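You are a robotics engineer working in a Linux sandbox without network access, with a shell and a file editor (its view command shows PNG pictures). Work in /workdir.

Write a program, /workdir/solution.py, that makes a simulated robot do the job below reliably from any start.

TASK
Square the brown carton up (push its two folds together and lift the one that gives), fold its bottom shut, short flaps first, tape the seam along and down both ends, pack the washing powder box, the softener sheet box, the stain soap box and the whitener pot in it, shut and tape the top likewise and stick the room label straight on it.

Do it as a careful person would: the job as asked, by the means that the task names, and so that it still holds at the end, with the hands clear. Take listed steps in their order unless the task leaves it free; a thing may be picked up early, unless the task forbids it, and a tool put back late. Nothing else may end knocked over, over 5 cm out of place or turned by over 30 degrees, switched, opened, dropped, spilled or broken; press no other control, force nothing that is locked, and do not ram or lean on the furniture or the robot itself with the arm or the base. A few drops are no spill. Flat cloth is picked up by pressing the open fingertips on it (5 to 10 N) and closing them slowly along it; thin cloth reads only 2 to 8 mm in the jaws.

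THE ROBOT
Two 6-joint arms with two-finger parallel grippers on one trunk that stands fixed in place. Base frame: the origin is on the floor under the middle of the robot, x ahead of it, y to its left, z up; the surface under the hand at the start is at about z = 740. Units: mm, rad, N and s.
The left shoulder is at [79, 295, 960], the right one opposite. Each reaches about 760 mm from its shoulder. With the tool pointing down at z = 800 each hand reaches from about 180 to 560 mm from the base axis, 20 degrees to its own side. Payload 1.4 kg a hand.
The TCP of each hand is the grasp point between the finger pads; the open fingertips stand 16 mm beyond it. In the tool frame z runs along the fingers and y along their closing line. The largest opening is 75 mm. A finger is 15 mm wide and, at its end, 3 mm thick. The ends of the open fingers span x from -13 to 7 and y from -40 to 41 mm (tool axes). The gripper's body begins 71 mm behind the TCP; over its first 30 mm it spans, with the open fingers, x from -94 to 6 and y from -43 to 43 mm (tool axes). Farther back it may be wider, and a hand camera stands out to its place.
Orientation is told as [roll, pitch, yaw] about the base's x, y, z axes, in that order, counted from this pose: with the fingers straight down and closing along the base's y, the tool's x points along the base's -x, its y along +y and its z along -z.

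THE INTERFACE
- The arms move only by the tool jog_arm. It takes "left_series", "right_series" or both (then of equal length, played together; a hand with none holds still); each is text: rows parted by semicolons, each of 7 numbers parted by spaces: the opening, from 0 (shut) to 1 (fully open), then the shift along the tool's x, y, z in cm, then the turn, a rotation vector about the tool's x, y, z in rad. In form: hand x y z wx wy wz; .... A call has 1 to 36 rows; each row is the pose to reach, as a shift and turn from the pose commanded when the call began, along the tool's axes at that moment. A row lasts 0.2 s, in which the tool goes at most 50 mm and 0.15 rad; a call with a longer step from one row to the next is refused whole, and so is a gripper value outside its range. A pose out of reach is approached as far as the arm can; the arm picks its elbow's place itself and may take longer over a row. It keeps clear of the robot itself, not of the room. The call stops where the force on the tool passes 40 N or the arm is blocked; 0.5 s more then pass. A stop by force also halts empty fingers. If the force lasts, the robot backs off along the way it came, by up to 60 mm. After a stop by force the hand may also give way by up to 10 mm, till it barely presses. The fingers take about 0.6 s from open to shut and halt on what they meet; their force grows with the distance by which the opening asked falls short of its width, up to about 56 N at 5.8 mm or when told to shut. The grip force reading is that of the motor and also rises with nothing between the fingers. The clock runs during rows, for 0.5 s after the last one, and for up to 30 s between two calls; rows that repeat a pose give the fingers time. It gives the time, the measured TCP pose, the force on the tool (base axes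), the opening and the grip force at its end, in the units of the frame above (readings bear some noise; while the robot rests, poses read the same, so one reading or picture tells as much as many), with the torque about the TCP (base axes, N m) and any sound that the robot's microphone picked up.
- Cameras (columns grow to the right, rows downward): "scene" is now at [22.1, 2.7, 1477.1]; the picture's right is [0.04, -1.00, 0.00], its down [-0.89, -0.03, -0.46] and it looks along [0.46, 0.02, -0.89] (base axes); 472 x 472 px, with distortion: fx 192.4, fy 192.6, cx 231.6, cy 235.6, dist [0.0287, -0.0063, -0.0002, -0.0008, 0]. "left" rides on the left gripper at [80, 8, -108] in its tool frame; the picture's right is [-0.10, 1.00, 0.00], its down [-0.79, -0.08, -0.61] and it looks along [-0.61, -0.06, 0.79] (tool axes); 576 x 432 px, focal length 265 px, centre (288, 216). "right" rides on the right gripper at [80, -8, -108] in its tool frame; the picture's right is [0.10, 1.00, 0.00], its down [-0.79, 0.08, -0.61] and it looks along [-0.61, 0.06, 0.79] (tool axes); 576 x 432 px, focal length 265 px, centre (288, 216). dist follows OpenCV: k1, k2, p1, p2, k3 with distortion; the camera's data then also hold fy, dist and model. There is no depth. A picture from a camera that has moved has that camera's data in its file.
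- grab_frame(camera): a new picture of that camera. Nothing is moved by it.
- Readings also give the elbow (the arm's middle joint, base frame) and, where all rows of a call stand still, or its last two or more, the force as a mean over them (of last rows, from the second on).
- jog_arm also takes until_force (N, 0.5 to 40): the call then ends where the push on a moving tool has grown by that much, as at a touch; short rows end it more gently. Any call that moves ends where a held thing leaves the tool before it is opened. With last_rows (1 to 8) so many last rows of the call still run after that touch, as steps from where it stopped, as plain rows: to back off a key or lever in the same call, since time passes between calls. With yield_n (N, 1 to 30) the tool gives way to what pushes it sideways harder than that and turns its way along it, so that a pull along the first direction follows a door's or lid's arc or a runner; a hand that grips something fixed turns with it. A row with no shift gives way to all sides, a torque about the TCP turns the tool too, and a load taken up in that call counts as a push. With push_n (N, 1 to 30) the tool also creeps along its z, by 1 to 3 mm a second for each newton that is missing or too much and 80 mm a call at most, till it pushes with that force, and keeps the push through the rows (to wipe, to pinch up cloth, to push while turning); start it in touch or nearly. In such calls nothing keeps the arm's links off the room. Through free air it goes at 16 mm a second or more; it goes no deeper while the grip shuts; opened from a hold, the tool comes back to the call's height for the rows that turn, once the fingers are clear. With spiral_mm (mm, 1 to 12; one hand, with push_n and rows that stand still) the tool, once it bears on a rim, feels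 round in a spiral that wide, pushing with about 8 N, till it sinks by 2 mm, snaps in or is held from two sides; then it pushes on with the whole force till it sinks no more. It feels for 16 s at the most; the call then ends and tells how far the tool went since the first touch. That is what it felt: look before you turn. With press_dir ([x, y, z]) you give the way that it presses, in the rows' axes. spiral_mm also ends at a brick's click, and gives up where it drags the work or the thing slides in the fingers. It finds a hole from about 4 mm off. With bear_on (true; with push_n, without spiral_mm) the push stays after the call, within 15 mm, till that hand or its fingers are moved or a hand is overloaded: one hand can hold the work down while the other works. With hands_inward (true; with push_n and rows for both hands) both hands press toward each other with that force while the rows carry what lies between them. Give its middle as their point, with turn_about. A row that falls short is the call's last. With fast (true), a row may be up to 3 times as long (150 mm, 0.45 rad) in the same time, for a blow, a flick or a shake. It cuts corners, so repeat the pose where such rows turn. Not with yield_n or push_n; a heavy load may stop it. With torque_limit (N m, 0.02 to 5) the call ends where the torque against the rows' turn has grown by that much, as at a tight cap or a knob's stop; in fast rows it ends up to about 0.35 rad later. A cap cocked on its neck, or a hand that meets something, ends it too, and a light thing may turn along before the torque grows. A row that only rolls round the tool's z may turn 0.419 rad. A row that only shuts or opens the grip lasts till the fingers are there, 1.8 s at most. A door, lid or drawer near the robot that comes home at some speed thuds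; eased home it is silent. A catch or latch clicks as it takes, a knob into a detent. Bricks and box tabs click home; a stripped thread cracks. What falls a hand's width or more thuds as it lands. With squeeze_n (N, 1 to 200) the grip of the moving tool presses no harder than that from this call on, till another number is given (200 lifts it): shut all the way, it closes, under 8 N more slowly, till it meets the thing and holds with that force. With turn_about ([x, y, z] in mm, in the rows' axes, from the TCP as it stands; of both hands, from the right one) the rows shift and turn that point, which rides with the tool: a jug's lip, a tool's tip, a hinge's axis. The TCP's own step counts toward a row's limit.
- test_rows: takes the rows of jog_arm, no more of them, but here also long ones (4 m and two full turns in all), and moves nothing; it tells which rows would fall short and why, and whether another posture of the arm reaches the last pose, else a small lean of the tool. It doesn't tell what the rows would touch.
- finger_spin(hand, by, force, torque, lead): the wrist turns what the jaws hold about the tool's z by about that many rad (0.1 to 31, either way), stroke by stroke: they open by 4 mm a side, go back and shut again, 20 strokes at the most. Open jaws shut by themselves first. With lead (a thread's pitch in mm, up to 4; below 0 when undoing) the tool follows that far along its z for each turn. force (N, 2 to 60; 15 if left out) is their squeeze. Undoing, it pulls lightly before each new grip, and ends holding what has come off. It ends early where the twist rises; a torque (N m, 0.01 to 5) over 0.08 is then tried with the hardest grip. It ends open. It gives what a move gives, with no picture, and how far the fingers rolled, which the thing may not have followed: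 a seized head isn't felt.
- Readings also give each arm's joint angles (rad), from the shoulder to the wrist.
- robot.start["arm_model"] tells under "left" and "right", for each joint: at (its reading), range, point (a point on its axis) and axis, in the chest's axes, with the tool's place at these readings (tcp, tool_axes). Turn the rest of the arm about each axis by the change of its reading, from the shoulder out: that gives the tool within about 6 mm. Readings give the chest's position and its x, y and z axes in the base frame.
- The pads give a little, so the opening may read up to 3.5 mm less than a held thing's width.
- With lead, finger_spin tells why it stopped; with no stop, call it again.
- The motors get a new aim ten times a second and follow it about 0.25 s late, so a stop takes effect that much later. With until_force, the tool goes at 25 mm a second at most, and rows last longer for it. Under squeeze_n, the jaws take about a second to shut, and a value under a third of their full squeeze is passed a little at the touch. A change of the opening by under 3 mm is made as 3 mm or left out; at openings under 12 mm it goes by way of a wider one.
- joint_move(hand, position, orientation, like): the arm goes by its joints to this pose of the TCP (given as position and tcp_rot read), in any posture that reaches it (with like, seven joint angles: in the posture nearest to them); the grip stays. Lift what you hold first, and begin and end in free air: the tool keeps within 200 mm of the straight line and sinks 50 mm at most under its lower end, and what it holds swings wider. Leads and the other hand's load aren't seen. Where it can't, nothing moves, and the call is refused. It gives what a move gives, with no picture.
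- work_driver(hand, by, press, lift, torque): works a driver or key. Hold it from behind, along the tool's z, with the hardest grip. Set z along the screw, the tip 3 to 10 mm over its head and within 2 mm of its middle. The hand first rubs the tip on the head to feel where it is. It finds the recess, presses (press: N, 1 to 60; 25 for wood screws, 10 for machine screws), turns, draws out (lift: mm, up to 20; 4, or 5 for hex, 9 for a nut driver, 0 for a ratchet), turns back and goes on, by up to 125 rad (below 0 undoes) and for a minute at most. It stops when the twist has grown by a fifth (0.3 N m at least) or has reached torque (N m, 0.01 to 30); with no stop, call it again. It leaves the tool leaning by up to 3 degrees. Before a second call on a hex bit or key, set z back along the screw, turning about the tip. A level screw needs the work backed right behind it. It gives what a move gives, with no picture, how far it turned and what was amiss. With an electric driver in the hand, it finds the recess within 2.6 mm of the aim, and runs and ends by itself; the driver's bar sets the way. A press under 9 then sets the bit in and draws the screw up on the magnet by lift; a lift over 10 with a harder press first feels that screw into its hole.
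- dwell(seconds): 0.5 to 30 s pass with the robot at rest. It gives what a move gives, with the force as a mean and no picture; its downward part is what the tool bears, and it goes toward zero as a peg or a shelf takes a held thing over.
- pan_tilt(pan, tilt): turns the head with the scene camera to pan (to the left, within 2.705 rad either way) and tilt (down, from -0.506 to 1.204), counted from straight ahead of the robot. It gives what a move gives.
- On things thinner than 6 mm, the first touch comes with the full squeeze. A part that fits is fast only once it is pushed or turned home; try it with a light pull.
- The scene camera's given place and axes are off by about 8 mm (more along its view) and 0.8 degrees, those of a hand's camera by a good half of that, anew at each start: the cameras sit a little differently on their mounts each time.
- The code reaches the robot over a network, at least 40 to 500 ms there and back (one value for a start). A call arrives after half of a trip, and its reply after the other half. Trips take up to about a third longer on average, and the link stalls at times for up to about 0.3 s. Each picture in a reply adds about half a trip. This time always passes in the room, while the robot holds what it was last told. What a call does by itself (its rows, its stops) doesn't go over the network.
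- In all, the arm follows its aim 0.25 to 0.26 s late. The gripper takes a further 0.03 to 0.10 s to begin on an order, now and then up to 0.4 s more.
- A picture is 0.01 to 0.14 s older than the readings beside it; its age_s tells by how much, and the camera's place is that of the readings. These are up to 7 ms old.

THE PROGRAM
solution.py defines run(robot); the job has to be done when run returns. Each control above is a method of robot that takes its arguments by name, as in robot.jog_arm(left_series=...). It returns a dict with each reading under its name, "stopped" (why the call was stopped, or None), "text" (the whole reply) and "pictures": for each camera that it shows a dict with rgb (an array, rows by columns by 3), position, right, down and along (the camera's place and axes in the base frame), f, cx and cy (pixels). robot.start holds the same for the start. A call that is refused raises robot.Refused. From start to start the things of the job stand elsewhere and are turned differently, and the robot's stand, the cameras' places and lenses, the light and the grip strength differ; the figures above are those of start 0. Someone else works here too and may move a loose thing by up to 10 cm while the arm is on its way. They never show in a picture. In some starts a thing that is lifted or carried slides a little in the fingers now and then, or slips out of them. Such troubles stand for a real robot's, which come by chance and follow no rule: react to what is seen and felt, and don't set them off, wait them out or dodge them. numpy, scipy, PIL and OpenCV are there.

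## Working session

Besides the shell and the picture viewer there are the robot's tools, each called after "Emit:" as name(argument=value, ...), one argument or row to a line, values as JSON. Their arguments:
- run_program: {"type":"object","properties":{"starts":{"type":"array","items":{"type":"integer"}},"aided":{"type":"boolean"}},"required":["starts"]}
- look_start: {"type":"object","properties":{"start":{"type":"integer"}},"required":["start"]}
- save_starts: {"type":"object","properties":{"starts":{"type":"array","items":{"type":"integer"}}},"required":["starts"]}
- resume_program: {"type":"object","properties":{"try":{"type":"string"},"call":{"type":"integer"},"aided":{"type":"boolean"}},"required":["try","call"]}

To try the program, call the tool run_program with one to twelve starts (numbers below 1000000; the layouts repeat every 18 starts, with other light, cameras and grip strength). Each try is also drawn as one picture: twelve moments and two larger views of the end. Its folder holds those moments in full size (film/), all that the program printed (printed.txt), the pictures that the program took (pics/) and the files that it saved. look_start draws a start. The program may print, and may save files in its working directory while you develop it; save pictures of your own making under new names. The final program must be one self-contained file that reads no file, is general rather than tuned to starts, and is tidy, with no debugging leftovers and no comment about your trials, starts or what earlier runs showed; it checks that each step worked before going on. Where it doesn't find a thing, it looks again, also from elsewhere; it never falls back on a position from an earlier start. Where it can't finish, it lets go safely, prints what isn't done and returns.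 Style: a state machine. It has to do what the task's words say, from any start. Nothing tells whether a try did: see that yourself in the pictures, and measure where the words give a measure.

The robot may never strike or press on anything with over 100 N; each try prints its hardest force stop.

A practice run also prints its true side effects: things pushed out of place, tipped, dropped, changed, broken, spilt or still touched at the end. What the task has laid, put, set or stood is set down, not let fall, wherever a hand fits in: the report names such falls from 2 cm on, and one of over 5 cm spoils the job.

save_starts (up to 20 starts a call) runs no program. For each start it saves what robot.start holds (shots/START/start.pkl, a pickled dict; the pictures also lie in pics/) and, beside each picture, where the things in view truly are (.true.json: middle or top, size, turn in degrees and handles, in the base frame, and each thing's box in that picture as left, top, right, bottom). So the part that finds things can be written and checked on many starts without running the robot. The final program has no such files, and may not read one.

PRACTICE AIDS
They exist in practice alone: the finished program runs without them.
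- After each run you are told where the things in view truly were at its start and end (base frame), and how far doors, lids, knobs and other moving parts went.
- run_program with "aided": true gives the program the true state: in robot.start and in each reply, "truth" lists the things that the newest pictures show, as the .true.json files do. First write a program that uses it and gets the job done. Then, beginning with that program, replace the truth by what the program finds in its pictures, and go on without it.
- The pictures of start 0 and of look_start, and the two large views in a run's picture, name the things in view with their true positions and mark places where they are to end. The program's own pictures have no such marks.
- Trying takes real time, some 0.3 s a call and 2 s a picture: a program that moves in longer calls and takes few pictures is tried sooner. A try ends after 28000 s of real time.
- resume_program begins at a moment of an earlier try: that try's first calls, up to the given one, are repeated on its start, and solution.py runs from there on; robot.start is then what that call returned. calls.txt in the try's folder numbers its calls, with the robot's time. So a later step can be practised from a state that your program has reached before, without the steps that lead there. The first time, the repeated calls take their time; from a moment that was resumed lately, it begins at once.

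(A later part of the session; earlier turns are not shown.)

```bash
cd /workdir && cat src/e_tape.py src/f_turn.py
```

```text
    # ------------------------------------------------------------ the tape gun

    def see_gun(self, views, guess, spread):
        fit = fit_outlines(lambda x: gun_scene(views, lying_gun(*x)), guess, spread,
                           (5, 3, 3) if views[0].from_above else (30, 20, 12, 8, 5, 3))
        return fit.x if fit.good(0.2, 18) else None

    def find_gun(self):
        """Where the gun lies on its side: x, y and yaw."""
        view = self.rig.snap('scene')
        guesses = []
        for points in view.patches(ORANGE, GUN_LEVEL + 24, 3000)[:3]:
            hub = (points.min(0) + points.max(0)) / 2
            guesses += [np.r_[(hub - rz(yaw) @ HUB)[:2] + (x, y), yaw]
                        for x, y, yaw in grid((-20, 0, 20), (-20, 0, 20), range(-180, 180, 10))]
        if guesses:
            best = best_overlap(lambda x: gun_scene([view], lying_gun(*x))[:1], guesses)
            found = self.see_gun([view], best, (15, 15, 8))
            if found is not None:
                return found
        raise Trouble('the tape gun is not to be seen')

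    def grip_gun(self, place, grip):
        """Close the right hand on the gun's handle; gives where the gun lies."""
        rig = self.rig
        above = lying_gun(*place).carry(grip).shifted(75 * UP, gap=OPEN)
        rig.travel(self.blocks(), right=above)
        place = self.see_gun([rig.snap('right')], place, (15, 15, 6))
        if place is None:
            raise Trouble('the tape gun is not where it was')
        aim = replace(lying_gun(*place).carry(grip), gap=60)
        rig.move(pace=25, hold=0, right=aim.shifted(25 * UP))
        rig.follow(2, right=[aim])
        rig.move(rows=4, right=replace(self.right.aim, gap=PINCH))
        if not 18 < self.right.width < 27:
            raise Trouble('the right hand missed the handle')
        return place

    def let_go_of_gun(self):
        self.right.carry()
        self.hold = None
        aim = replace(self.right.now(), gap=60)
        self.rig.move(rows=3, hold=0, right=aim)
        self.rig.move(pace=25, right=aim.shifted(100 * UP))

    def drag_gun(self, place, goal):
        """Slide and turn the gun on the table."""
        place = self.grip_gun(place, DRAG_GRIP)
        if self.gun_home is None:
            self.gun_home = place
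        grip = lying_gun(*place).inverse().carry(replace(self.right.now(), gap=PINCH))
        way = [lying_gun(*(place + (goal - place) * t)).carry(grip) for t in np.linspace(0, 1, 9)[1:]]
        self.rig.move(pace=20, hold=0, right=way)
        self.rig.follow(2, right=way[-1:])
        self.let_go_of_gun()

    def see_hold(self, lifted=True):
        """Find how the gun sits in the right hand: how deep while it lies flat, how it has turned when lifted."""
        view, hand = self.rig.snap('right'), self.right.now()
        before = self.hold if lifted else WORK_GRIP.inverse()

        def slid(x):
            turn = from_rotvec(np.radians(x[3:]))
            return before.carry(Aim(HANDLE - turn @ HANDLE + x[:3], turn))

        fit = fit_outlines(lambda x: gun_scene([view], hand.carry(slid(x))), np.zeros(6),
                           (4, 1, 0.7, 1, 2.5, 2) if lifted else (10, 1, 6, 1, 0.4, 2), (45, 30, 20, 12, 8, 5, 3))
        if not fit.good(0.3, 15):
            raise Trouble('the gun sits badly in the hand')
        self.hold = hold = slid(fit.x)
        self.right.carry(hold.p + GUN_POINTS @ hold.R.T, GUN_WEIGHT, hold.at(20 * EX), hold.at(ROLLER))

    def off_feeder(self, place, overhang=0):
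        """How far the gun, lying at a place, is from the label's feeder."""
        if self.label is None:
            return 100
        gun = lying_gun(*place)
        return feeder_block(lying_label(*self.label), overhang).distance(gun.p + GUN_POINTS @ gun.R.T).min()

    def lifting_room(self, place):
        return min(self.off_feeder(place, 30) - 10,
                   self.right.room(lying_gun(*place).carry(WORK_GRIP), self.rig.fixed))

    def rest_for_gun(self, home):
        """A place to which the gun can be slid, turned so that the wrist can roll it round the carton."""
        wish = np.clip(home[:2], (330, -470), (390, -430))

        def turned(x, y, more):
            return vec(x, y, heading(vec(x - 80, y + 245)) + 85 + more)

        def cost(option):
            place = turned(*option)
            way = min(self.off_feeder(home + (place - home) * t) for t in (0.1, 0.2, 0.35, 0.5, 0.7))
            lacks = vec(min(25, self.off_feeder(home)) - way, 32 - self.lifting_room(place),
                        22 - self.right.room(lying_gun(*place).carry(DRAG_GRIP), self.rig.fixed))
            return norm(place[:2] - wish) + abs(option[2]) + 8 * np.maximum(lacks, 0).sum()

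        return turned(*min(grid(range(270, 400, 20), range(-510, -360, 20), (-12, 0, 12)), key=cost))

    def slide_gun_aside(self):
        """Make room for opening the carton."""
        self.park('right')
        place = self.find_gun()
        if self.gun_home is None:
            self.gun_rest = self.rest_for_gun(place)
        self.drag_gun(place, self.gun_rest)
        return self.survey

    def take_gun(self):
        """Pick up the gun, after sliding it to where that can be done."""
        rig = self.rig
        self.park('right')
        place = self.find_gun()
        if self.lifting_room(place) < 20:
            self.drag_gun(place, self.gun_rest)
            place = self.gun_rest
        self.grip_gun(place, WORK_GRIP)
        self.see_hold(lifted=False)
        rig.move(pace=20, right=self.right.aim.shifted(110 * UP))
        self.check_gun()
        return self.tape_far_end

    def check_gun(self):
        if self.right.width < 15:
            raise Trouble('the gun slipped out of the hand')

    def lay_gun_down(self):
        rig = self.rig
        aim = replace(lying_gun(*self.gun_rest).carry(self.hold.inverse()), gap=PINCH)
        rig.travel(self.blocks(), right=aim.shifted(100 * UP))
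        rig.move(pace=20, hold=0, right=aim.shifted(20 * UP))
        rig.move(rows=4, right=replace(aim, load=np.r_[-5 * UP, 0, 0, 0]))
        self.let_go_of_gun()
        return self.return_gun if self.packed else self.tip_over

    def return_gun(self):
        """Slide the gun back to its place, stopping a little short if the feeder is close."""
        short = np.clip(24 - self.off_feeder(self.gun_home), 0, 18)
        self.drag_gun(self.gun_rest, self.gun_home - short * EX)
        return self.take_label

    # ------------------------------------------------------------ taping

    def roller_at(self, place, push=np.zeros(3), tilt=None):
        """The gun with its roller's axis at a place given from the middle of the seam."""
        carton, (x, _, z) = self.carton, place
        if tilt is None:
            tilt = np.interp(x, (-124, -100, 50, 110, 124), (36, 39, 70, 76, 82)) + max(0, -z) / 10 * (x > 0)
        R, push = carton.R @ ry(tilt) @ rx(90), carton.R @ push
        lever = R @ (ROLLER - HANDLE)
        self.give = np.cross(np.cross(lever, push), lever) / 1000 / GRIP_STIFFNESS
        return put(carton.at(*(place + LID * UP + self.roller_shift)) + self.give, R @ self.hold.R.T, PINCH, push,
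                   self.hold.at(ROLLER))

    def roller_now(self):
        place = self.right.now().at(self.hold.at(ROLLER)) - self.give
        return (place - self.carton.centre) @ self.carton.R - LID * UP - self.roller_shift

    def steer(self, place, push=np.zeros(3), tilt=None, rows=2):
        """One step with the gun, while the left hand takes up its push along the seam."""
        beside, rips = dict(left=self.brace(-0.8 * push[0])) if self.brace else {}, self.rig.heard['rip']
        self.rig.track(rows, True, beside, right=self.roller_at(place, push, tilt))
        self.check_gun()
        now = self.roller_now()
        if self.rig.heard['rip'] > rips:
            self.laid = now
        return now

    def hover(self, *places):
        """Take the roller through the air."""
        for place in places:
            now = self.steer(vec(*place))
        for _ in range(2):
            if norm(now - places[-1]) > 5:
                now = self.steer(vec(*places[-1]))

    def press_on(self, place, inward):
        self.steer(place, 2.5 * inward)
        self.laid = self.steer(place, TAPE_PRESS * inward, rows=3)
        return self.laid

    def ease(self, back):
        """Take the load off the roller where it is."""
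        self.right.extra = np.zeros(3)
        return self.steer(self.roller_now() + 3 * back, rows=5)

    def roll(self, end, inward):
        """Roll tape on up to the end. It is heard as it goes down; where it is not, the roller is off the seam."""
        way, sidesteps = np.cross(EY, inward), [10, -20, 30, -40]
        left = (end - self.roller_now()) @ way
        for _ in range(40):
            left = max(0, left - (22 if left > 45 else 11))
            now = self.steer(end - left * way, TAPE_PRESS * inward + 1.2 * way)
            if self.rig.heard.pop('snap', 0) and min(now[2], self.laid[2]) > -45:
                raise Trouble('the tape tore')
            if (now - end) @ inward > 25:
                return now
            if (now - self.laid) @ way > 29:
                if not sidesteps:
                    raise Trouble('the tape does not stick')
                left = (end - self.laid) @ way
                self.ease(-way)
                self.roller_shift[1] += sidesteps.pop(0)
                self.hover(end - left * way - 7 * inward)
                self.press_on(end - left * way, inward)
            elif (now - end) @ way > -4:
                return now
        raise Trouble('the roller does not get on')

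    def sight_past_gun(self):
        view, gun = self.rig.snap('scene'), self.right.now().carry(self.hold)
        view.hide([gun.p + GUN_POINTS @ gun.R.T], 3)
        carton, fit = self.see_carton([view], self.carton, (8, 2, 1, 0.01))
        if fit.good(0.4):
            self.carton = carton

    def astride(self, z, gap=38, down=0, ahead=0):
        """The left fingers on both long flaps at the near end. Low down, the camera has to clear the robot."""
        carton = self.carton
        x, turn, dip = (-68, 35, 58) if self.packed else (-78, 0, 52)
        return put(carton.at(x, 0, LID + z), pointing(carton.yaw - turn, dip), gap / cos(turn),
                   carton.R @ vec(ahead, 0, -down))

    def behind(self, z, down=0, ahead=0):
        """The left fingers on the seam at the far end."""
        carton = self.carton
        return put(carton.at(70, 0, LID + z), pointing(carton.yaw - 75, 50), CLOSED, carton.R @ vec(ahead, 0, -down))

    def tape_far_end(self):
        """Hold the long flaps shut and roll tape up the far end."""
        rig, self.roller_shift = self.rig, np.zeros(3)
        rig.travel(self.blocks(), right=self.roller_at(vec(70, 0, 75)))
        self.see_hold()
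        rig.travel(self.blocks(), left=self.astride(80, 60))
        rig.follow(1, left=[self.astride(*station) for station in ((45, 60), (30, 56, 4), (15, 44, 9), (0, 38, 15))],
                   pressing=True)
        self.carton = replace(self.carton, upper=(90, 90, 90, 90))
        rig.move(hold=0, right=[self.roller_at(vec(END + 24, 0, 30), tilt=74), self.roller_at(vec(END + 24, 0, -20))])
        depth = 48 if self.packed else 54
        self.hover((END + 18, 0, 4 - depth), (END + 10, 0, 4 - depth))
        rig.heard.clear()
        self.brace = lambda ahead: self.astride(0, 38, 15, ahead)
        self.press_on(vec(END, 0, -depth), -EX)
        self.roller_shift[0] += np.clip(self.roll(vec(END, 0, -13), -EX)[0] - END, -15, 15)
        self.ease(-UP)
        self.brace = None
        return self.tape_seam

    def tape_seam(self):
        """Roll the tape along the seam, while the left hand changes over to behind the gun."""
        rig = self.rig
        self.hover((END + 5, 0, 2), (END, 0, 18), (100, 0, 19))
        self.roller_shift[2] += np.clip(self.press_on(vec(100, 0, 12), -UP)[2] - 12, -15, 15)
        self.roll(vec(78 if self.packed else 50, 0, 12), -UP)
        rig.move(rows=3, left=[self.astride(0), self.astride(35)])
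        rig.move(left=self.astride(45).shifted(190 * EY))
        self.stand_back('left')
        self.roller_shift[2] += self.roll(vec(-66, 0, 12), -UP)[2] - 12
        self.sight_past_gun()
        rig.travel(self.blocks(), left=self.behind(50))
        rig.follow(1, left=[self.behind(15), self.behind(0, 15)], pressing=True)
        now = self.roll(vec(-98, 0, 12), -UP)
        self.roller_shift[2] += np.clip(now[2] - 12, -6, 6)
        return self.tape_near_end

    def tape_near_end(self):
        """Roll the tape down the near end, and tip the gun forward to cut it."""
        rig = self.rig
        if self.ease(EX)[2] > 0:
            self.hover((-END + 8, 0, 18), (-END - 8, 0, 8), (-END - 9, 0, -28))
        else:
            self.hover((-END - 9, 0, -28))
        self.brace = lambda ahead: self.behind(0, 15, ahead)
        self.press_on(vec(-END, 0, -30), EX)
        self.roll(vec(-END, 0, -38), EX)
        for z, tilt in ((-46, 36), (-54, 36), (-54, 39), *((-54, tilt) for tilt in range(44, 75, 5))):
            self.steer(vec(-END, 0, z), TAPE_PRESS * EX, tilt)
            if rig.heard['snap']:
                break
        self.right.extra = np.zeros(3)
        self.steer(vec(-END - 3, 0, -50), tilt=tilt, rows=4)
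        self.brace = None
        rig.move(hold=0, right=[self.roller_at(vec(-END - 18, 0, -40), tilt=60),
                                self.roller_at(vec(-END - 18, 0, 45), tilt=65)])
        rig.move(left=[self.behind(0), self.behind(60)])
        self.stand_back('left')
        if not rig.heard['snap']:
            raise Trouble('the tape was not cut')
        return self.lay_gun_down

    # ------------------------------------------------------------ turning the carton over

    def look_at_carton(self, skew=0.01):
        view = self.rig.snap('scene')
        carton, fit = self.see_carton([view], self.carton, (20, 20, 10, 0.01 if self.packed else skew),
                                      grid((-30, 0, 30), (-30, 0, 30), (-12, 0, 12), [0]))
        if not fit.good(0.35):
            raise Trouble('the carton is not as it should be')
        self.carton = carton
        return view

    def clamp(self, place, yaw, out=0, force=0):
        """The shut fingers of both hands on the long walls. They only hold there if they are nearly level."""
        aims = {}
        for name, arm in self.rig.arms.items():
            side = rz(yaw) @ EY * arm.side
            R = rz(yaw) @ ry(-60) @ frame(vec(0, -arm.side * cos(24), -sin(24)), UP) @ rz(10 * arm.side)
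            aims[name] = put(place + side * (SHORT / 2 + 6 + out), R, CLOSED, -force * side)
        return aims

    def tip_over(self):
        """Lift the carton's near end between both hands, and roll it over its far flap onto its far end."""
        rig = self.rig
        self.park('right')
        self.look_at_carton()
        axle, yaw = vec(-55, 0, -2), self.carton.yaw
        start, edge = self.carton.at(*axle), vec(LONG / 2 + CARD, 0, TABLE - STANDING)
        goal = vec(430, self.spot[1], TABLE + edge[0])
        foot = goal + ry(90) @ edge

        def rolled(angle, lift):
            return self.clamp(foot + ry(angle) @ (axle - edge) + lift * UP, -3, 0, CLAMP_FORCE)

        rig.travel(self.blocks(), **self.clamp(start + 70 * UP, yaw, 60))
        rig.move(hold=0, **self.clamp(start, yaw, 30))
        rig.follow(1, **{name: [aim] for name, aim in self.clamp(start, yaw, 10).items()})
        for aims in (*(self.clamp(start + rise * UP, yaw, 0, CLAMP_FORCE) for rise in (0, 30, 60, 80, 100)),
                     rolled(58, 14), rolled(50, 6), *(rolled(angle, -5) for angle in (54, 63, 72, 81, 90))):
            rig.track(rows=4, pressing=True, **aims)
        end = foot + ry(90) @ (axle - edge)
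        rig.move(rows=4, hold=0, **self.clamp(end, -3, 5))
        rig.move(rows=3, hold=0, **self.clamp(end + 10 * UP, -3, 70))
        self.carton = Carton(goal, rz(-3) @ ry(-90), lower=(90, 90, 90, 90))
        self.stand_back()
        view = self.look_at_carton()
        mouth, top = (self.carton.centre + grid(*axes) @ self.carton.R.T
                      for axes in (((65, 80), (-40, 0, 40), [HEIGHT / 2 + FLAP]), ([LONG / 2], (-50, 50), (0, 50, 100))))
        if view.light(mouth) > 0.6 * view.light(top):
            raise Trouble('the carton did not turn over')
        return self.turn_upright

    def turn_upright(self):
        """Take the carton by its upper flap and set it down on its taped bottom."""
        rig, tube = self.rig, self.carton
        self.take_upper_flap(tube)
        place = self.free_place(vec(420, -20), (10, 40), [(-140, -115, 125, 115)])
        upright = replace(tube, centre=vec(*place, TABLE + LID), R=rz(-15))
        self.swing_up(tube, replace(upright, centre=upright.centre + 35 * UP))
        rig.move(pace=15, right=self.flap_pinch(upright, PINCH))
        self.carton = upright
        self.look_at_carton()
        return self.bend_near_flap_out

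    def bend_near_flap_out(self):
        """Bend the near flap outward, so that the hand's camera has room over the carton."""
        rig = self.rig
        rig.travel(self.blocks(), left=self.over_flap(NEAR, 35, 105, CLOSED, -8))
        rig.move(left=self.over_flap(NEAR, 30, 56, CLOSED, -8), hold=0)
        way = [self.over_flap(NEAR, inward, up, CLOSED, -8, 6, -force) for inward, up, force in
               ((8, 56, 0), (-10, 55, 2), (-26, 49, 3), (-39, 39, 4), (-49, 24, 4), (-54, 6, 4), (-54, -12, 4))]
        self.work_against(self.right, way, repeats=1)
        rig.wait(3)
        rig.move(pace=25, left=[self.over_flap(NEAR, -45, 35, CLOSED, -8), self.over_flap(NEAR, -20, 105, CLOSED, -8)])
        self.carton = replace(self.carton, upper=(-55, 0, 0, 0))
        self.let_go_of_flap()
        self.park('right')
        self.look_into_carton()
        if self.carton.upper[NEAR] > -35:
            raise Trouble('the near flap sprang back')
        return self.pick_good
```

```bash
cd /workdir && cat src/g_pack.py src/h_label.py src/y_recover.py src/z_run.py
```

```text
    # ------------------------------------------------------------ packing

    def look_into_carton(self):
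        """Find the open carton as the left hand sees it."""
        rig = self.rig
        rig.travel(self.blocks(), left=rig.looking(self.left, self.carton.at(-30, 0, 50), tool(0, -15, -25), 330))
        views = [rig.snap('left'), rig.snap('scene')]
        carton, fit = self.see_carton(views, self.carton, (15, 15, 6, 0.01),
                                      grid((-30, 0, 30), (-30, 0, 30), (-10, 0, 10), [0]), [NEAR])
        if not fit.good(0.3):
            raise Trouble('the open carton is not as it should be')
        self.carton = carton
        return views

    def see_good(self, view, good):
        """Where a good lies in a picture: x, y and yaw, or None."""
        def scene(x):
            pose = good.lying(*x)
            return [(view, placed([good.top()], pose.p, pose.R), (PRINTED, good.colour))]

        length, width, height = good.size
        for points in view.patches(good.colour, TABLE + height, 0.06 * length * width)[:3]:
            guess = np.r_[points.mean(0)[:2], 0]
            for step, turns in ((12, range(-90, 90, 15)), (3, (-8, -4, 0, 4, 8))):
                shifts = np.arange(-3, 4) * step
                guess = best_overlap(scene, guess + grid(shifts, shifts, [0] if good.round else turns))
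            fit = fit_outlines(scene, guess, (8, 8, 6), (3, 3) if view.from_above else (10, 6, 4, 3))
            if fit.good(0.4, 6):
                return fit.x
        return None

    def find_good(self, good):
        """Look for a good from above, and if need be with the left hand's camera."""
        rig = self.rig
        self.park('left')
        view = rig.snap('scene')
        for other in GOODS[len(self.packed):]:
            self.places[other] = self.see_good(view, other)
        for x, y in ((380, 330), (560, 300), (420, 120)):
            if self.places[good] is None:
                rig.travel(self.blocks(), left=rig.looking(self.left, vec(x, y, TABLE), tool(0, -22, -30), 400))
                self.places[good] = self.see_good(rig.snap('left'), good)
        if self.places[good] is None:
            raise Trouble(f'the {good.name} is not to be seen')

    def grip_for(self, good, place):
        """The hold across a good that the arm reaches and that leans most nearly as it must in the carton."""
        blocks = self.rig.fixed + [TABLE_TOP, self.carton.bulk()]
        others = []
        for other, spot in self.places.items():
            if other not in (good, *self.packed) and spot is not None:
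                pose = other.lying(*spot)
                others.append(Block(pose.p, pose.R, vec(*other.size) / 2))
        tips = good.lying(*place).at(UP * (good.size[2] / 2 - (22 if good.round else 16)))
        options = []
        for turn, lean, roll in grid(range(0, 360, 20 if good.round else 180), range(-47, 24, 5), (0, -8, 8, -16, 16)):
            Y = rz(place[2] + turn)
            aim = put(tips + Y @ EX * (good.size[0] - good.size[1]) / 5, Y @ tool(roll, lean),
                      min(OPEN, good.size[1] + 22))
            options.append((abs(lean - PACK_LEAN) + 2 * abs(roll) + abs(wrap(place[2] + turn + 20)) / 30, aim))
        options.sort(key=lambda option: option[0])
        for berth in (24, 13):
            for _, aim in options:
                if (self.left.room(aim, blocks) > 4 and self.left.room(aim.shifted(25 * UP), blocks + others) > 4
                        and self.left.room(aim.shifted(70 * UP), blocks + others) > 10
                        and PLATFORM.distance(np.vstack(self.left.hand_parts(aim))).min() > berth):
                    return aim
        raise Trouble(f'the {good.name} is out of reach')

    def pick_good(self):
        """Take the next good from where it lies."""
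        rig, good = self.rig, GOODS[len(self.packed)]
        if self.places.get(good) is None:
            self.find_good(good)
        for _ in range(3):
            guess = self.places[good]
            aim = self.grip_for(good, guess)
            looks = [aim.shifted(rise * UP + aim.R @ vec(back, 0, -25), gap=OPEN)
                     for rise, back in ((70, 22), (85, 10), (100, 0))]
            rig.travel(self.blocks(), left=max(looks, key=lambda look: min(20, self.left.room(look, rig.fixed))))
            place = self.places[good] = self.see_good(rig.snap('left'), good)
            if place is None:
                raise Trouble(f'the {good.name} is not where it was')
            if norm(place[:2] - guess[:2]) < 25 and abs(wrap(place[2] - guess[2], 180)) < 20:
                break
        aim = self.grip_for(good, place)
        rig.move(pace=25, hold=0, left=aim.shifted(35 * UP))
        rig.follow(2, left=[aim.shifted(25 * UP), aim])
        rig.grip(self.left, GOODS_SQUEEZE)
        hand, pose = self.left.now(), good.lying(*place)
        ahead = np.cross(hand.R[:, 1], UP)
        self.good_hold = hold = hand.inverse().carry(Aim(pose.p, frame(np.cross(ahead, hand.R[:, 1]), ahead)))
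        hold.p[1] = 0
        self.left.carry(hold.p + good.corners() @ hold.R.T, 1.0, hold.p)
        self.places[good] = None
        self.check_holding(good)
        rig.move(pace=20, left=self.left.aim.shifted(70 * UP))
        self.check_holding(good)
        return self.stow_good

    def check_holding(self, good):
        if abs(self.left.width - good.size[1] + 1) > 6:
            raise Trouble(f'the {good.name} is not in the hand')

    def stow_good(self):
        """Put the good into the carton: two lie side by side out of the far flap's way, and two on them."""
        rig, good, hold = self.rig, GOODS[len(self.packed)], self.good_hold
        carton, (aside, under) = self.carton, good.seat
        lean = np.clip(np.degrees(np.arcsin(hold.R[0, 2])), -12 - under / 6, -7)

        def over(rise, gap=PINCH, press=0):
            high = ramp(rise + under, 90, 225)
            R = carton.R @ rx(np.sign(aside) * 12) @ tool(0, lean + (-30 - lean) * high)
            foot = carton.at(-14 - 23 * high, aside * (1 - 0.6 * ramp(rise, 45, 100)),
                             under + rise - FLOOR)
            depth = (R @ hold.p)[2] - (self.left.carried @ R.T)[:, 2].min()
            return put(foot + depth * UP, R, gap, -press * UP, hold.p)

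        rig.travel(self.blocks(), left=over(225 - under))
        self.check_holding(good)
        rig.move(pace=25, hold=0, left=[over(160 - under), over(100)])
        rig.follow(1, left=[over(70), over(45)])
        rig.follow(left=[over(22, press=0.5), over(8, press=1), over(0, press=3)], rows=3, pressing=True)
        self.check_holding(good)
        way_out = [over(rise, good.size[1] + 9) for rise in (0, 45, 100, 160 - under, 225 - under)]
        self.left.carry()
        self.packed.append(good)
        rig.move(rows=3, left=replace(self.left.now(), gap=way_out[0].gap))
        rig.move(pace=25, hold=0, left=way_out[1:])
        self.look_into_carton()
        return self.pick_good if len(self.packed) < len(GOODS) else self.shut_top

    def shut_top(self):
        """Take hold of the far flap again."""
        rig, self.pinched_at = self.rig, 10
        rig.settings = dict(squeeze_n=200)
        self.stand_back('left')
        rig.travel([LOW_THINGS] + self.carton.panels(), right=self.flap_pinch(self.carton, 60, 85, 8))
        rig.move(pace=20, hold=0, right=self.flap_pinch(self.carton, 60, 30, 8))
        rig.follow(1, right=[self.flap_pinch(self.carton, 60, 0, 8)])
        self.pinch_flap(self.right)
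        self.look_into_carton()
        return self.fold_short_top_flaps

    def fold_short_top_flaps(self):
        """The goods leave no room to crease the near flap, which therefore springs back part of the way."""
        self.fold_near_flap(FOLD_FROM_OUTSIDE + NEAR_HOLDING, [])
        self.fold_far_flap()
        self.leave_short_flaps(58)
        return self.fold_long_top_flaps

    def over_left_wall(self, up, gap, force=0):
        """The left fingers on both sides of the left long flap, so that the inner one comes onto the near flap."""
        carton = self.carton
        return put(carton.flap_point(LEFT, 0, up, -62), carton.R @ tool(0, -8), gap, -force * UP)

    def fold_long_top_flaps(self):
        """Fold the long flaps one by one. The other hand keeps what is folded down and the carton in its place."""
        rig, along = self.rig, -35
        way = self.on_long_flap('right', LONG_FOLD, along)
        rig.travel([LOW_THINGS] + self.carton.panels(), left=self.over_left_wall(100, 64), right=way.pop(0))
        rig.move(pace=25, hold=0, left=self.over_left_wall(50, 64))
        rig.follow(1, left=[self.over_left_wall(up, 64, force) for up, force in ((30, 0), (12, 3), (-5, 4))])
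        self.pinch_flap(self.left)
        self.work_against(self.left, way, patience=1)
        self.work_against(self.left, self.on_long_flap('right', ((45, 4, 10), (42, 4, 16)), along), pressing=True)
        free = replace(self.left.now(), gap=45)
        rig.move(rows=3, hold=0, left=free)
        rig.move(pace=25, hold=0, left=free.shifted(105 * UP))
        self.carton = replace(self.carton, upper=(90, 90, 90, 0))
        way = self.on_long_flap('left', LONG_FOLD, along)
        rig.travel([LOW_THINGS] + self.carton.panels(), left=way.pop(0))
        self.work_against(self.right, way, patience=1, repeats=1)
        return self.leave_long_flaps(along)

    # ------------------------------------------------------------ the label

    @staticmethod
    def see_label(view):
        """The label on its feeder in a picture from above: x, y and yaw, or None."""
        places = grid(range(350, 820, 7), range(-640, -100, 7), [LABEL_LEVEL])
        likeness = {yaw: label_likeness(view, places, yaw) for yaw in range(-42, 43, 7)}
        yaw = max(likeness, key=lambda turn: likeness[turn].max())
        guess = np.r_[places[likeness[yaw].argmax(), :2], yaw]
        fit = fit_outlines(lambda x: label_scene([view], lying_label(*x)), guess, (6, 6, 5), (3, 3, 3))
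        return fit.x if likeness[yaw].max() > 0.12 and fit.good(0.5, 6) else None

    @staticmethod
    def label_grip(label, x, z, gap=PINCH, dip=25):
        """The right fingertips at a place in the label's frame, one over the other and pointing along it."""
        return put(label.at(vec(x, 0, z)), label.R @ pointing(0, dip, -90), gap)

    def take_label(self):
        """Pinch the end of the label that overhangs the feeder, and lift the label off."""
        rig = self.rig
        self.park('right')
        place = self.see_label(self.look_at_carton())
        if place is None:
            raise Trouble('the label is not to be seen')
        rig.travel(self.blocks(), right=self.label_grip(lying_label(*place), -75, 75, 50))
        view = rig.snap('right')
        fit = fit_outlines(lambda x: label_scene([view], lying_label(*x)), np.r_[place, 0], (12, 12, 3, 8),
                           (25, 16, 10, 6, 4, 3))
        if not fit.good(0.5, 15):
            raise Trouble('the label is not where it was')
        label = lying_label(*fit.x)
        rig.move(pace=20, hold=0, right=self.label_grip(label, -80, 10, 50))
        rig.follow(1, right=[self.label_grip(label, x, 0, 50) for x in (-70, -55, -41)])
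        rig.grip(self.right)
        rig.move(pace=12, right=[self.label_grip(label, -38, 30), self.label_grip(label, -50, 85)])
        if rig.snap('right').light(label.p + grid((20, 35), (-30, -20), [0]) @ label.R.T) > 0.9:
            raise Trouble('the label is still on the feeder')
        hanging = grid([0], (-38, 38), [0]), grid([80], (-38, 38), [-70])
        self.right.carry(np.vstack(hanging) @ pointing(0, 25, -90) + TIP)
        rig.travel(self.blocks(), right=self.right.aim.shifted(vec(460 - self.right.aim.p[0], 0, 40)))
        return self.stick_label

    def label_spot(self):
        """Where the label belongs: along the seam on the top, as far to the left as it fits."""
        return Aim(self.carton.at(0, 26, LID - 4), self.carton.R)

    def stick_label(self):
        """Lay the label on the carton from its free end on, and hold it there while the right hand lets go."""
        rig, spot = self.rig, self.label_spot()

        def holding(z, force=0):
            return put(spot.at(vec(22, 0, z)), spot.R @ pointing(-85, 50), CLOSED, -force * UP)

        rig.travel(self.blocks(), right=self.label_grip(spot, -15, 105, dip=30))
        self.right.carry()
        rig.follow(1, right=[self.label_grip(spot, -15, 85, dip=30)])
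        rig.follow(right=[self.label_grip(spot, x, z, dip=30) for x, z in
                          ((-15, 72), (-18, 60), (-26, 46), (-34, 32), (-40, 18), (-43, 6))], rows=3)
        rig.travel(self.blocks(), left=holding(50))
        rig.follow(left=[holding(15), holding(0, 8)], pressing=True)
        rig.move(rows=4, right=self.label_grip(spot, -43, 10, 14, 30))
        rig.move(pace=10, right=self.label_grip(spot, -80, 16, 14, 30))
        rig.move(left=holding(50), hold=0)
        self.stand_back('left')
        rig.move(right=self.label_grip(spot, -85, 90, 14, 30), hold=0)
        self.park('right')
        return self.press_label

    def see_stuck_label(self):
        """The label on the carton as seen from above, and by how much it is askew."""
        view, spot = self.rig.snap('scene'), self.label_spot()

        def lying(x):
            return spot.carry(Aim(vec(x[0], x[1], 0), rz(x[2])))

        def scene(x):
            return label_scene([view], lying(x))

        guess = best_overlap(scene, grid(range(-50, 51, 10), range(-50, 31, 10), range(-40, 41, 8)))
        fit = fit_outlines(scene, guess, (8, 8, 6), (3, 3, 3))
        if not fit.good(0.4, 6):
            raise Trouble('the label is not on the carton')
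        return lying(fit.x), fit.x[2]

    def press_label(self):
        """Press the label down from its middle to both ends."""
        rig = self.rig
        label, _ = self.see_stuck_label()
        carton = self.carton

        def dab(x, z, force=0):
            return put(label.at(vec(x, 0, z)), carton.R @ tool(0, -18), 44, -force * UP)

        rig.travel(self.blocks(), left=dab(0, 60))
        for x in (0, 22, 44, -22, -44):
            rig.follow(left=[dab(x, 22)])
            rig.follow(left=[dab(x, 0, 6)], rows=3, pressing=True)
            rig.move(left=dab(x, 22), hold=0)
        rig.move(left=dab(x, 70), hold=0)
        self.park()
        self.look_at_carton()
        if abs(self.see_stuck_label()[1]) > 10:
            print('The label is not straight.')
        return None

    # ------------------------------------------------------------ trouble

    def advance(self, step):
        """Do a step and give the next one. After trouble, that is one from which the job can be taken up again."""
        remedies = {self.take_gun: self.retake_gun, self.pick_good: self.pick_again}
        try:
            return step()
        except Trouble as trouble:
            print(f'{step.__name__}: {trouble}')
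            self.tries[step.__name__] += 1
            if self.tries[step.__name__] > 5 or step not in remedies:
                raise
            return remedies[step]

    def retake_gun(self):
        self.let_go_of_gun()
        return self.take_gun

    def pick_again(self):
        self.left.carry()
        self.rig.move(rows=3, left=replace(self.left.now(), gap=OPEN))
        self.rig.move(left=self.left.aim.shifted(max(0, TABLE + 130 - self.left.aim.p[2]) * UP))
        self.places[GOODS[len(self.packed)]] = None
        return self.pick_good

def run(robot):
    job = Job(robot)
    step = job.get_ready
    while step:
        step = step()
```

```bash
cd /workdir && cat src/b_see.py
```

```text
# ---------------------------------------------------------------- pictures

# Colours are log(red / green) and log(blue / green), counted from the table's grey.
BROWN, RED, ORANGE = (0.21, -0.28), (0.78, -0.06), (0.56, -0.51)
BLUE, PINK, YELLOW, GREEN, TEAL = (-0.4, 0.5), (0.45, 0.25), (0.17, -1.3), (-0.75, -0.52), (-0.3, 0.0)
CARD_FACE, PRINTED, PAPER = 'lit card', 'lit, with white print', 'paper'


class View:
    """A picture with its camera; hidden marks the pixels in which the robot sees itself."""

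    def __init__(self, picture):
        self.rgb = picture['rgb'].astype(np.float32)
        self.position = vec(*picture['position'])
        self.axes = np.column_stack([picture['right'], picture['down'], picture['along']])
        self.focal = vec(picture['f'], picture.get('fy', picture['f']))
        self.middle = vec(picture['cx'], picture['cy'])
        self.dist = vec(*picture.get('dist', np.zeros(5)))
        self.from_above = self.position[2] > 1400
        self.hidden = np.zeros(self.rgb.shape[:2], np.uint8)
        self.white = np.full(3, 150.0)
        self.shares = {}

    def posed(self, position, axes):
        view = copy.copy(self)
        view.position, view.axes = position, axes
        return view

    def nudged(self, by):
        """With the camera shifted (mm) and turned (mrad) along its own axes."""
        return self.posed(self.position + self.axes @ by[:3], self.axes @ from_rotvec(by[3:] / 1000))

    def depth(self, points):
        return (points - self.position) @ self.axes[:, 2]

    def project(self, points):
        local = (np.atleast_2d(points) - self.position) @ self.axes
        x, y = (local[:, :2] / np.maximum(local[:, 2:], 5)).T
        if self.dist.any():
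            k1, k2, p1, p2, _ = self.dist
            r2 = np.minimum(x * x + y * y, 4)
            gain = 1 + k1 * r2 + k2 * r2 * r2
            x, y = (x * gain + 2 * p1 * x * y + p2 * (r2 + 2 * x * x),
                    y * gain + p1 * (r2 + 2 * y * y) + 2 * p2 * x * y)
        return self.middle + self.focal * np.column_stack([x, y])

    def on_level(self, pixels, z):
        """Where the rays through these pixels meet the height z."""
        flat = ((np.atleast_2d(pixels) - self.middle) / self.focal).reshape(-1, 1, 2)
        flat = cv2.undistortPoints(flat, np.eye(3), self.dist).reshape(-1, 2)
        rays = np.column_stack([flat, np.ones(len(flat))]) @ self.axes.T
        return self.position + rays * (z - self.position[2]) / np.minimum(rays[:, 2:], -1e-3)

    def paint(self, faces):
        mask = np.zeros(self.hidden.shape, np.uint8)
        for face in faces:
            cv2.fillConvexPoly(mask, np.round(self.project(face) * 8).astype(np.int32), 1, shift=3)
        return mask

    def hide(self, solids, margin):
        for points in solids:
            points = points[self.depth(points) > 15]
            if len(points) > 2:
                cv2.fillConvexPoly(self.hidden, cv2.convexHull(self.project(points).astype(np.int32)), 1)
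        self.hidden = cv2.dilate(self.hidden, np.ones((2 * margin + 1,) * 2, np.uint8))

    def sample(self, image, pixels, outside=0.0):
        return map_coordinates(image, [pixels[..., 1], pixels[..., 0]], order=1, cval=outside, output=np.float32)

    def sees(self, points):
        return (self.sample(self.hidden, self.project(points), 1) < 0.01) & (self.depth(points) > 15)

    def table_colours(self):
        points = grid(range(230, 700, 10), range(-450, 450, 10), [TABLE])
        pixels = self.project(points[self.sees(points)]).astype(int)
        return self.rgb[pixels[:, 1], pixels[:, 0]]

    def chroma(self):
        logs = np.log(self.rgb / self.white.astype(np.float32) + 0.05)
        return logs[..., ::2] - logs[..., 1:2]

    def brightness(self):
        return (self.rgb / self.white.astype(np.float32)).mean(2)

    def light(self, points):
        return float(np.median(self.sample(self.brightness(), self.project(points))))

    def likeness(self, colour, slack):
        chroma, strength = self.chroma(), norm(colour)
        along = chroma @ vec(*colour) / strength
        across = np.abs(chroma @ vec(-colour[1], colour[0])) / strength
        share = np.clip(along / strength, 0, 1) * np.clip(2 - across / (0.04 + slack * np.abs(along)), 0, 1)
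        return share * np.clip(6.5 - 3 * along / strength, 0, 1) if colour == BROWN else share

    def share(self, colour):
        """How much of a colour each pixel has, from 0 to about 1."""
        if colour not in self.shares:
            if colour == CARD_FACE:
                share = self.share(BROWN) * np.minimum(self.brightness(), 1)
            elif colour == PAPER:
                share = np.clip((self.rgb[..., 2] / self.white[2] - 0.65) / 0.7, 0, 1)
            elif colour[0] == PRINTED:
                share, light = self.likeness(colour[1], 0.4), (self.rgb / self.white).max(2)
                share = share * np.clip(2.5 * light / np.percentile(np.r_[light[share > 0.8], 1], 70) - 1, 0, 1)
                share = np.clip(np.maximum(1.3 * share, (self.brightness() - 1.05) / 0.35), 0, 1)
            else:
                share = self.likeness(colour, 0.25)
            self.shares[colour] = share.astype(np.float32)
        return self.shares[colour]

    def patches(self, colour, z, least):
        """The patches of a colour that cover at least so many mm2 at height z, as points on that level."""
        mask = ((self.share(colour) > 0.6) & (self.hidden == 0)).astype(np.uint8)
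        count, labels, stats, _ = cv2.connectedComponentsWithStats(mask, connectivity=4)
        found = []
        for label in np.nonzero(stats[1:, cv2.CC_STAT_AREA] >= 12)[0] + 1:
            points = self.on_level(np.argwhere(labels == label)[:, ::-1].astype(float), z)
            middle = points.mean(0)
            area = cv2.contourArea(cv2.convexHull(points[:, :2].astype(np.float32)))
            if area >= least and 120 < middle[0] < 800 and abs(middle[1]) < 650:
                found.append((area, points))
        return [points for _, points in sorted(found, key=lambda item: -item[0])]


def table_grey(views):
    """The colour that the bare table has in these pictures of one camera."""
    colours = np.vstack([view.table_colours() for view in views])
    colours = colours[(colours.mean(1) > 80) & (colours.mean(1) < 225)]
    chroma = np.log(colours[:, ::2] + 1) - np.log(colours[:, 1:2] + 1)
    centre = vec(-0.06, 0.03)
    for radius in (0.2, 0.15, 0.08, 0.05, 0.04):
        near = np.linalg.norm(chroma - centre, axis=1) < radius
        centre = chroma[near].mean(0)
    return np.median(colours[near], axis=0)


class Edges:
    """Points on the outline of some faces, each paired with the nearest edge of a colour in the picture."""

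    def __init__(self, view, faces, colour, reach):
        corners = view.project(np.vstack(faces))
        spots, first = [], 0
        for face in faces:
            for i in range(len(face)):
                a, b = first + i, first + (i + 1) % len(face)
                count = int(np.clip(norm(corners[b] - corners[a]) / 6, 1, 20))
                spots += [(a, b, (k + 0.5) / count) for k in range(count)]
            first += len(face)
        a, b, t = np.array(spots).T
        self.a, self.b, self.t = a.astype(int), b.astype(int), t[:, None]
        pixels = self.pixels(view, faces)
        normal = (corners[self.b] - corners[self.a])[:, ::-1] * (1, -1)
        normal /= np.linalg.norm(normal, axis=1, keepdims=True) + 1e-9
        painted = view.paint(faces)
        ahead, behind = (view.sample(painted, pixels + s * normal, 1) for s in (2, -2))
        normal *= np.sign(behind - ahead)[:, None]
        keep = (np.minimum(ahead, behind) < 0.05) & (np.maximum(ahead, behind) > 0.5)
        keep &= view.sample(view.hidden, pixels, 1) < 0.01
        self.expected = int(keep.sum())

        steps = np.arange(-reach - 2, reach + 2.1, 0.5)
        lines = pixels[:, None] + steps[:, None] * normal[:, None]
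        fall = -2 * gaussian_filter1d(view.sample(view.share(colour), lines), 2, axis=1, order=1)
        fall[view.sample(view.hidden, lines + 2 * normal[:, None], 1) > 0.01] = 0
        best = 3 + (fall * np.exp(-0.5 * (steps / reach) ** 2))[:, 3:-3].argmax(1)
        before, peak, after = (fall[np.arange(len(best)), best + k] for k in (-1, 0, 1))
        keep &= (peak > 0.07) & (peak >= before) & (peak >= after) & (before * after > 0)
        offset = steps[best] + 0.25 * (before - after) / np.minimum(before - 2 * peak + after, -1e-9)
        self.a, self.b, self.t, self.normal = self.a[keep], self.b[keep], self.t[keep], normal[keep]
        self.found = (pixels + offset[:, None] * normal)[keep]

    def pixels(self, view, faces):
        corners = np.vstack(faces)
        return view.project(corners[self.a] * (1 - self.t) + corners[self.b] * self.t)

    def misses(self, view, faces):
        return ((self.pixels(view, faces) - self.found) * self.normal).sum(1)


@dataclass
class Fit:
    x: np.ndarray
    matched: int
    expected: int

    def good(self, share=0.6, least=25):
        return self.matched >= max(least, share * self.expected)


def fit_outlines(scene, guess, spread, reaches, also=None):
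    """Fit parameters x so that the outlines of scene(x), a list of (view, faces, colour), lie on the edges seen.

    spread is how far x may be from the guess, reaches are the search widths (px) of the rounds, and also(x)
    may give further misses.
    """
    guess, spread = np.asarray(guess, float), np.asarray(spread, float)
    x = guess.copy()
    for reach in reaches:
        edges = [Edges(*item, reach) for item in scene(x)]

        def misses(values):
            parts = [e.misses(view, faces) for e, (view, faces, _) in zip(edges, scene(values))]
            return np.concatenate(parts + ([also(values)] if also else []))

        now = misses(x)
        slopes = np.column_stack([(misses(x + step) - now) * 100 for step in np.diag(spread) / 100])
        step, noise = np.zeros(len(x)), max(1.2, reach / 4)
        for _ in range(6):
            weights = 1 / (1 + ((now + slopes @ step) / noise) ** 2) / noise ** 2
            step = -np.linalg.solve(slopes.T @ (weights[:, None] * slopes) + np.eye(len(x)),
                                    slopes.T @ (weights * now) + (x - guess) / spread)
        x = x + step * spread
    return Fit(x, int((np.abs(misses(x)) < 1.6).sum()), sum(e.expected for e in edges))


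def best_overlap(scene, candidates):
    """The candidate whose faces cover most of their colour and least else."""
    def gain(x):
        total = 0.0
        for view, faces, colour in scene(x):
            inside = (view.paint(faces) > view.hidden)
            total += (view.share(colour)[inside] - 0.5).sum() / view.focal[0] ** 2
        return total
    return max(candidates, key=gain)


def fingertips(views):
    """The pixels of the two open fingertips, which stay dark in all pictures of one hand's camera."""
    brightest = np.max([view.rgb.mean(2) for view in views], axis=0)
    tips = []
    for left in (175, 321):
        window = brightest[150:225, left:left + 80]
        dark = window < (np.percentile(window, 70) + np.percentile(window, 4)) / 2
        labels = cv2.connectedComponents(dark.astype(np.uint8))[1]
        rows, columns = np.nonzero(labels == np.bincount(labels[-1], dark[-1]).argmax())
        tips.append((left + columns[rows <= rows.min() + 3].mean(), 150 + rows.min()))
    return np.array(tips)


# ---------------------------------------------------------------- shapes

LONG, SHORT, HEIGHT, FLAP, CARD = 220.0, 150.0, 96.0, 75.0, 3.3
NEAR, FAR, RIGHT, LEFT = range(4)


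def placed(faces, origin, R):
    return [origin + face @ R.T for face in faces]


def strip(half, y0, z0, y1, z1):
    return np.array([(-half, y0, z0), (half, y0, z0), (half, y1, z1), (-half, y1, z1)])


FLAT_TOP = [strip(120, 182.5, 7.5, 36, 12.5), strip(123.5, 36, 12.5, -184, 12.5)]


def flat_faces(x, y, yaw):
    """The upper side of the flat carton; its short wall lies on the left."""
    return placed(FLAT_TOP, vec(x, y, TABLE), rz(yaw))


def disc(centre, radius, z):
    return np.array([centre + (radius * cos(a), radius * sin(a), z) for a in range(0, 360, 15)])


def oblong(x0, y0, x1, y1, z):
    return np.array([(x0, y0, z), (x1, y0, z), (x1, y1, z), (x0, y1, z)], float)


def prism(top, depth):
    bottom = top - depth * UP
    return [top, bottom] + [np.array([top[i - 1], top[i], bottom[i], bottom[i - 1]]) for i in range(len(top))]


# The gun's x runs from its handle towards its roller, its z across the tape.
ROLLER, HUB, GUN_LEVEL = vec(141.5, -50.5, 0), vec(35.5, 8.5, 0), TABLE + 29
GUN_FACES = {RED: [disc(HUB, 37, 23.5)] + prism(oblong(-152, -27.7, -27, -6.3, 17.5), 35),
             ORANGE: prism(disc(HUB, 54, 24), 48)}
GUN_POINTS = np.vstack([disc(centre, radius, z)[::2] for centre, radius in ((HUB, 54), (ROLLER, 12)) for z in (-29, 29)]
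                       + [grid((-153, -93, -33), (-29, -5), (-17, 17))])


def gun_scene(views, gun):
    return [(view, placed(faces, gun.p, gun.R), colour) for view in views for colour, faces in GUN_FACES.items()]


def lying_gun(x, y, yaw):
    return Aim(vec(x, y, GUN_LEVEL), rz(yaw))


# The label's x runs along it, from the end that overhangs its feeder.
LABEL_LENGTH, LABEL_LEVEL = 114.0, TABLE + 75
LABEL = oblong(-57, -38, 57, 38, 0)
LABEL_BODY, LABEL_HEADER = grid((-50, -25, 0, 25), (-31, 31), [0]), grid((42, 50), (-28, 0, 28), [0])
FEEDER_RIM = np.vstack([grid((-15, 20, 55), (-46, 46), [0]), grid([66], (-25, 25), [0])])
FEEDER_SIDES = np.vstack([grid((-15, 25, 60), [55], (-30, -55)), grid([-28], (-10, 35), [-62])])


def lying_label(x, y, yaw, rise=0):
    return Aim(vec(x, y, LABEL_LEVEL + rise), rz(yaw))


def label_scene(views, label):
    return [(view, placed([LABEL], label.p, label.R), PAPER) for view in views]


def label_likeness(view, places, yaw):
    """How much each of these places looks like a white label with a teal header on a dark feeder."""
    def seen(image, spots, outside):
        points = (places[:, None] + spots @ rz(yaw).T).reshape(-1, 3)
        values = np.where(view.sees(points), view.sample(image, view.project(points)), outside)
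        return values.reshape(len(places), -1).mean(1)

    light = np.minimum(view.brightness(), 1.3)
    return (seen(light, LABEL_BODY, 0) - seen(light, FEEDER_RIM, 1) - seen(light, FEEDER_SIDES, 1)
            + 0.5 * seen(view.share(TEAL), LABEL_HEADER, 0))


def feeder_block(label, overhang=0):
    return Block(label.at(vec(23 - overhang / 2, 0, -37)), label.R, vec(54 + overhang / 2, 56, 38))


@dataclass(frozen=True)
class Good:
    """A thing to be packed: its length, width and height, and the y and z of its foot's place in the carton."""
    name: str
    colour: tuple
    size: tuple
    seat: tuple

    @property
    def round(self):
        return self.size[0] == self.size[1]

    def top(self):
        x, y, z = vec(*self.size) / 2
        return disc(np.zeros(3), x, z) if self.round else oblong(-x, -y, x, y, z)

    def corners(self):
        return np.vstack([self.top(), self.top() * (1, 1, -1)])

    def lying(self, x, y, yaw):
        return Aim(vec(x, y, TABLE + 4 + self.size[2] / 2), rz(yaw))


GOODS = (Good('washing powder box', BLUE, (100, 52, 32), (35, 0)),
         Good('softener sheet box', PINK, (95, 50, 26), (-33, 0)),
         Good('stain soap box', YELLOW, (72, 46, 26), (-33, 26)),
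         Good('whitener pot', GREEN, (51, 51, 40), (34, 32)))


@dataclass
class Carton:
    """The opened carton: x runs along its long walls, z along the tube, and the flaps count from straight."""
    centre: np.ndarray
    R: np.ndarray
    corner: float = 90.0
    upper: tuple = (0, 0, 0, 0)
    lower: tuple = (0, 0, 0, 0)

    @property
    def yaw(self):
        return heading(self.R[:, 1]) - 90

    def at(self, x, y, z):
        return self.centre + self.R @ vec(x, y, z)

    def wall(self, index):
        """The middle of a wall, its outward normal and its half length along it, in the carton's axes."""
        along = vec(sin(self.corner), cos(self.corner), 0)
        sign = 1 if index in (FAR, LEFT) else -1
        if index in (NEAR, FAR):
            return sign * along * LONG / 2, sign * EX, EY * SHORT / 2
        return sign * EY * SHORT / 2, sign * np.cross(UP, along), along * LONG / 2

    def faces(self):
        faces = []
        for index in range(4):
            middle, normal, half = self.wall(index)
            rise = UP * HEIGHT / 2
            middle = middle + normal * CARD / 2
            faces.append(np.array([middle - half - rise, middle + half - rise, middle + half + rise,
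                                   middle - half + rise]))
            for sign, angle in ((1, self.upper[index]), (-1, self.lower[index])):
                hinge = middle + sign * (rise + UP * CARD * sin(angle) * (index in (RIGHT, LEFT)))
                end = hinge + FLAP * (sign * UP * cos(angle) - normal * sin(angle))
                faces.append(np.array([hinge - half, hinge + half, end + half, end - half]))
        return placed(faces, self.centre, self.R)

    def roof(self):
        """The level faces on top, which catch the light."""
        faces = self.faces()
        top = max(face[:, 2].max() for face in faces)
        return [face for face in faces if face[:, 2].min() > top - 28]

    def panels(self):
        blocks = []
        for a, b, _, d in self.faces():
            R = np.column_stack([unit(b - a), unit(d - a), unit(np.cross(b - a, d - a))])
            blocks.append(Block((b + d) / 2, R, vec(norm(b - a) / 2, norm(d - a) / 2, 1)))
        return blocks

    def bulk(self):
        points = (np.vstack(self.faces()) - self.centre) @ self.R
        low, high = points.min(0), points.max(0)
        return Block(self.centre + self.R @ (low + high) / 2, self.R, (high - low) / 2)

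    def flap_point(self, index, inward, up, along=0):
        """A point given from the middle of an upper flap's hinge; along counts to the left or ahead."""
        middle, normal, half = self.wall(index)
        return self.at(*(middle - normal * (inward + CARD / 2) + UP * (HEIGHT / 2 + up) + unit(half) * along))

    def flap_push(self, index, inward, up):
        """The direction that turns an upper flap shut at that point."""
        return self.R @ unit(-self.wall(index)[1] * up - UP * inward)
```

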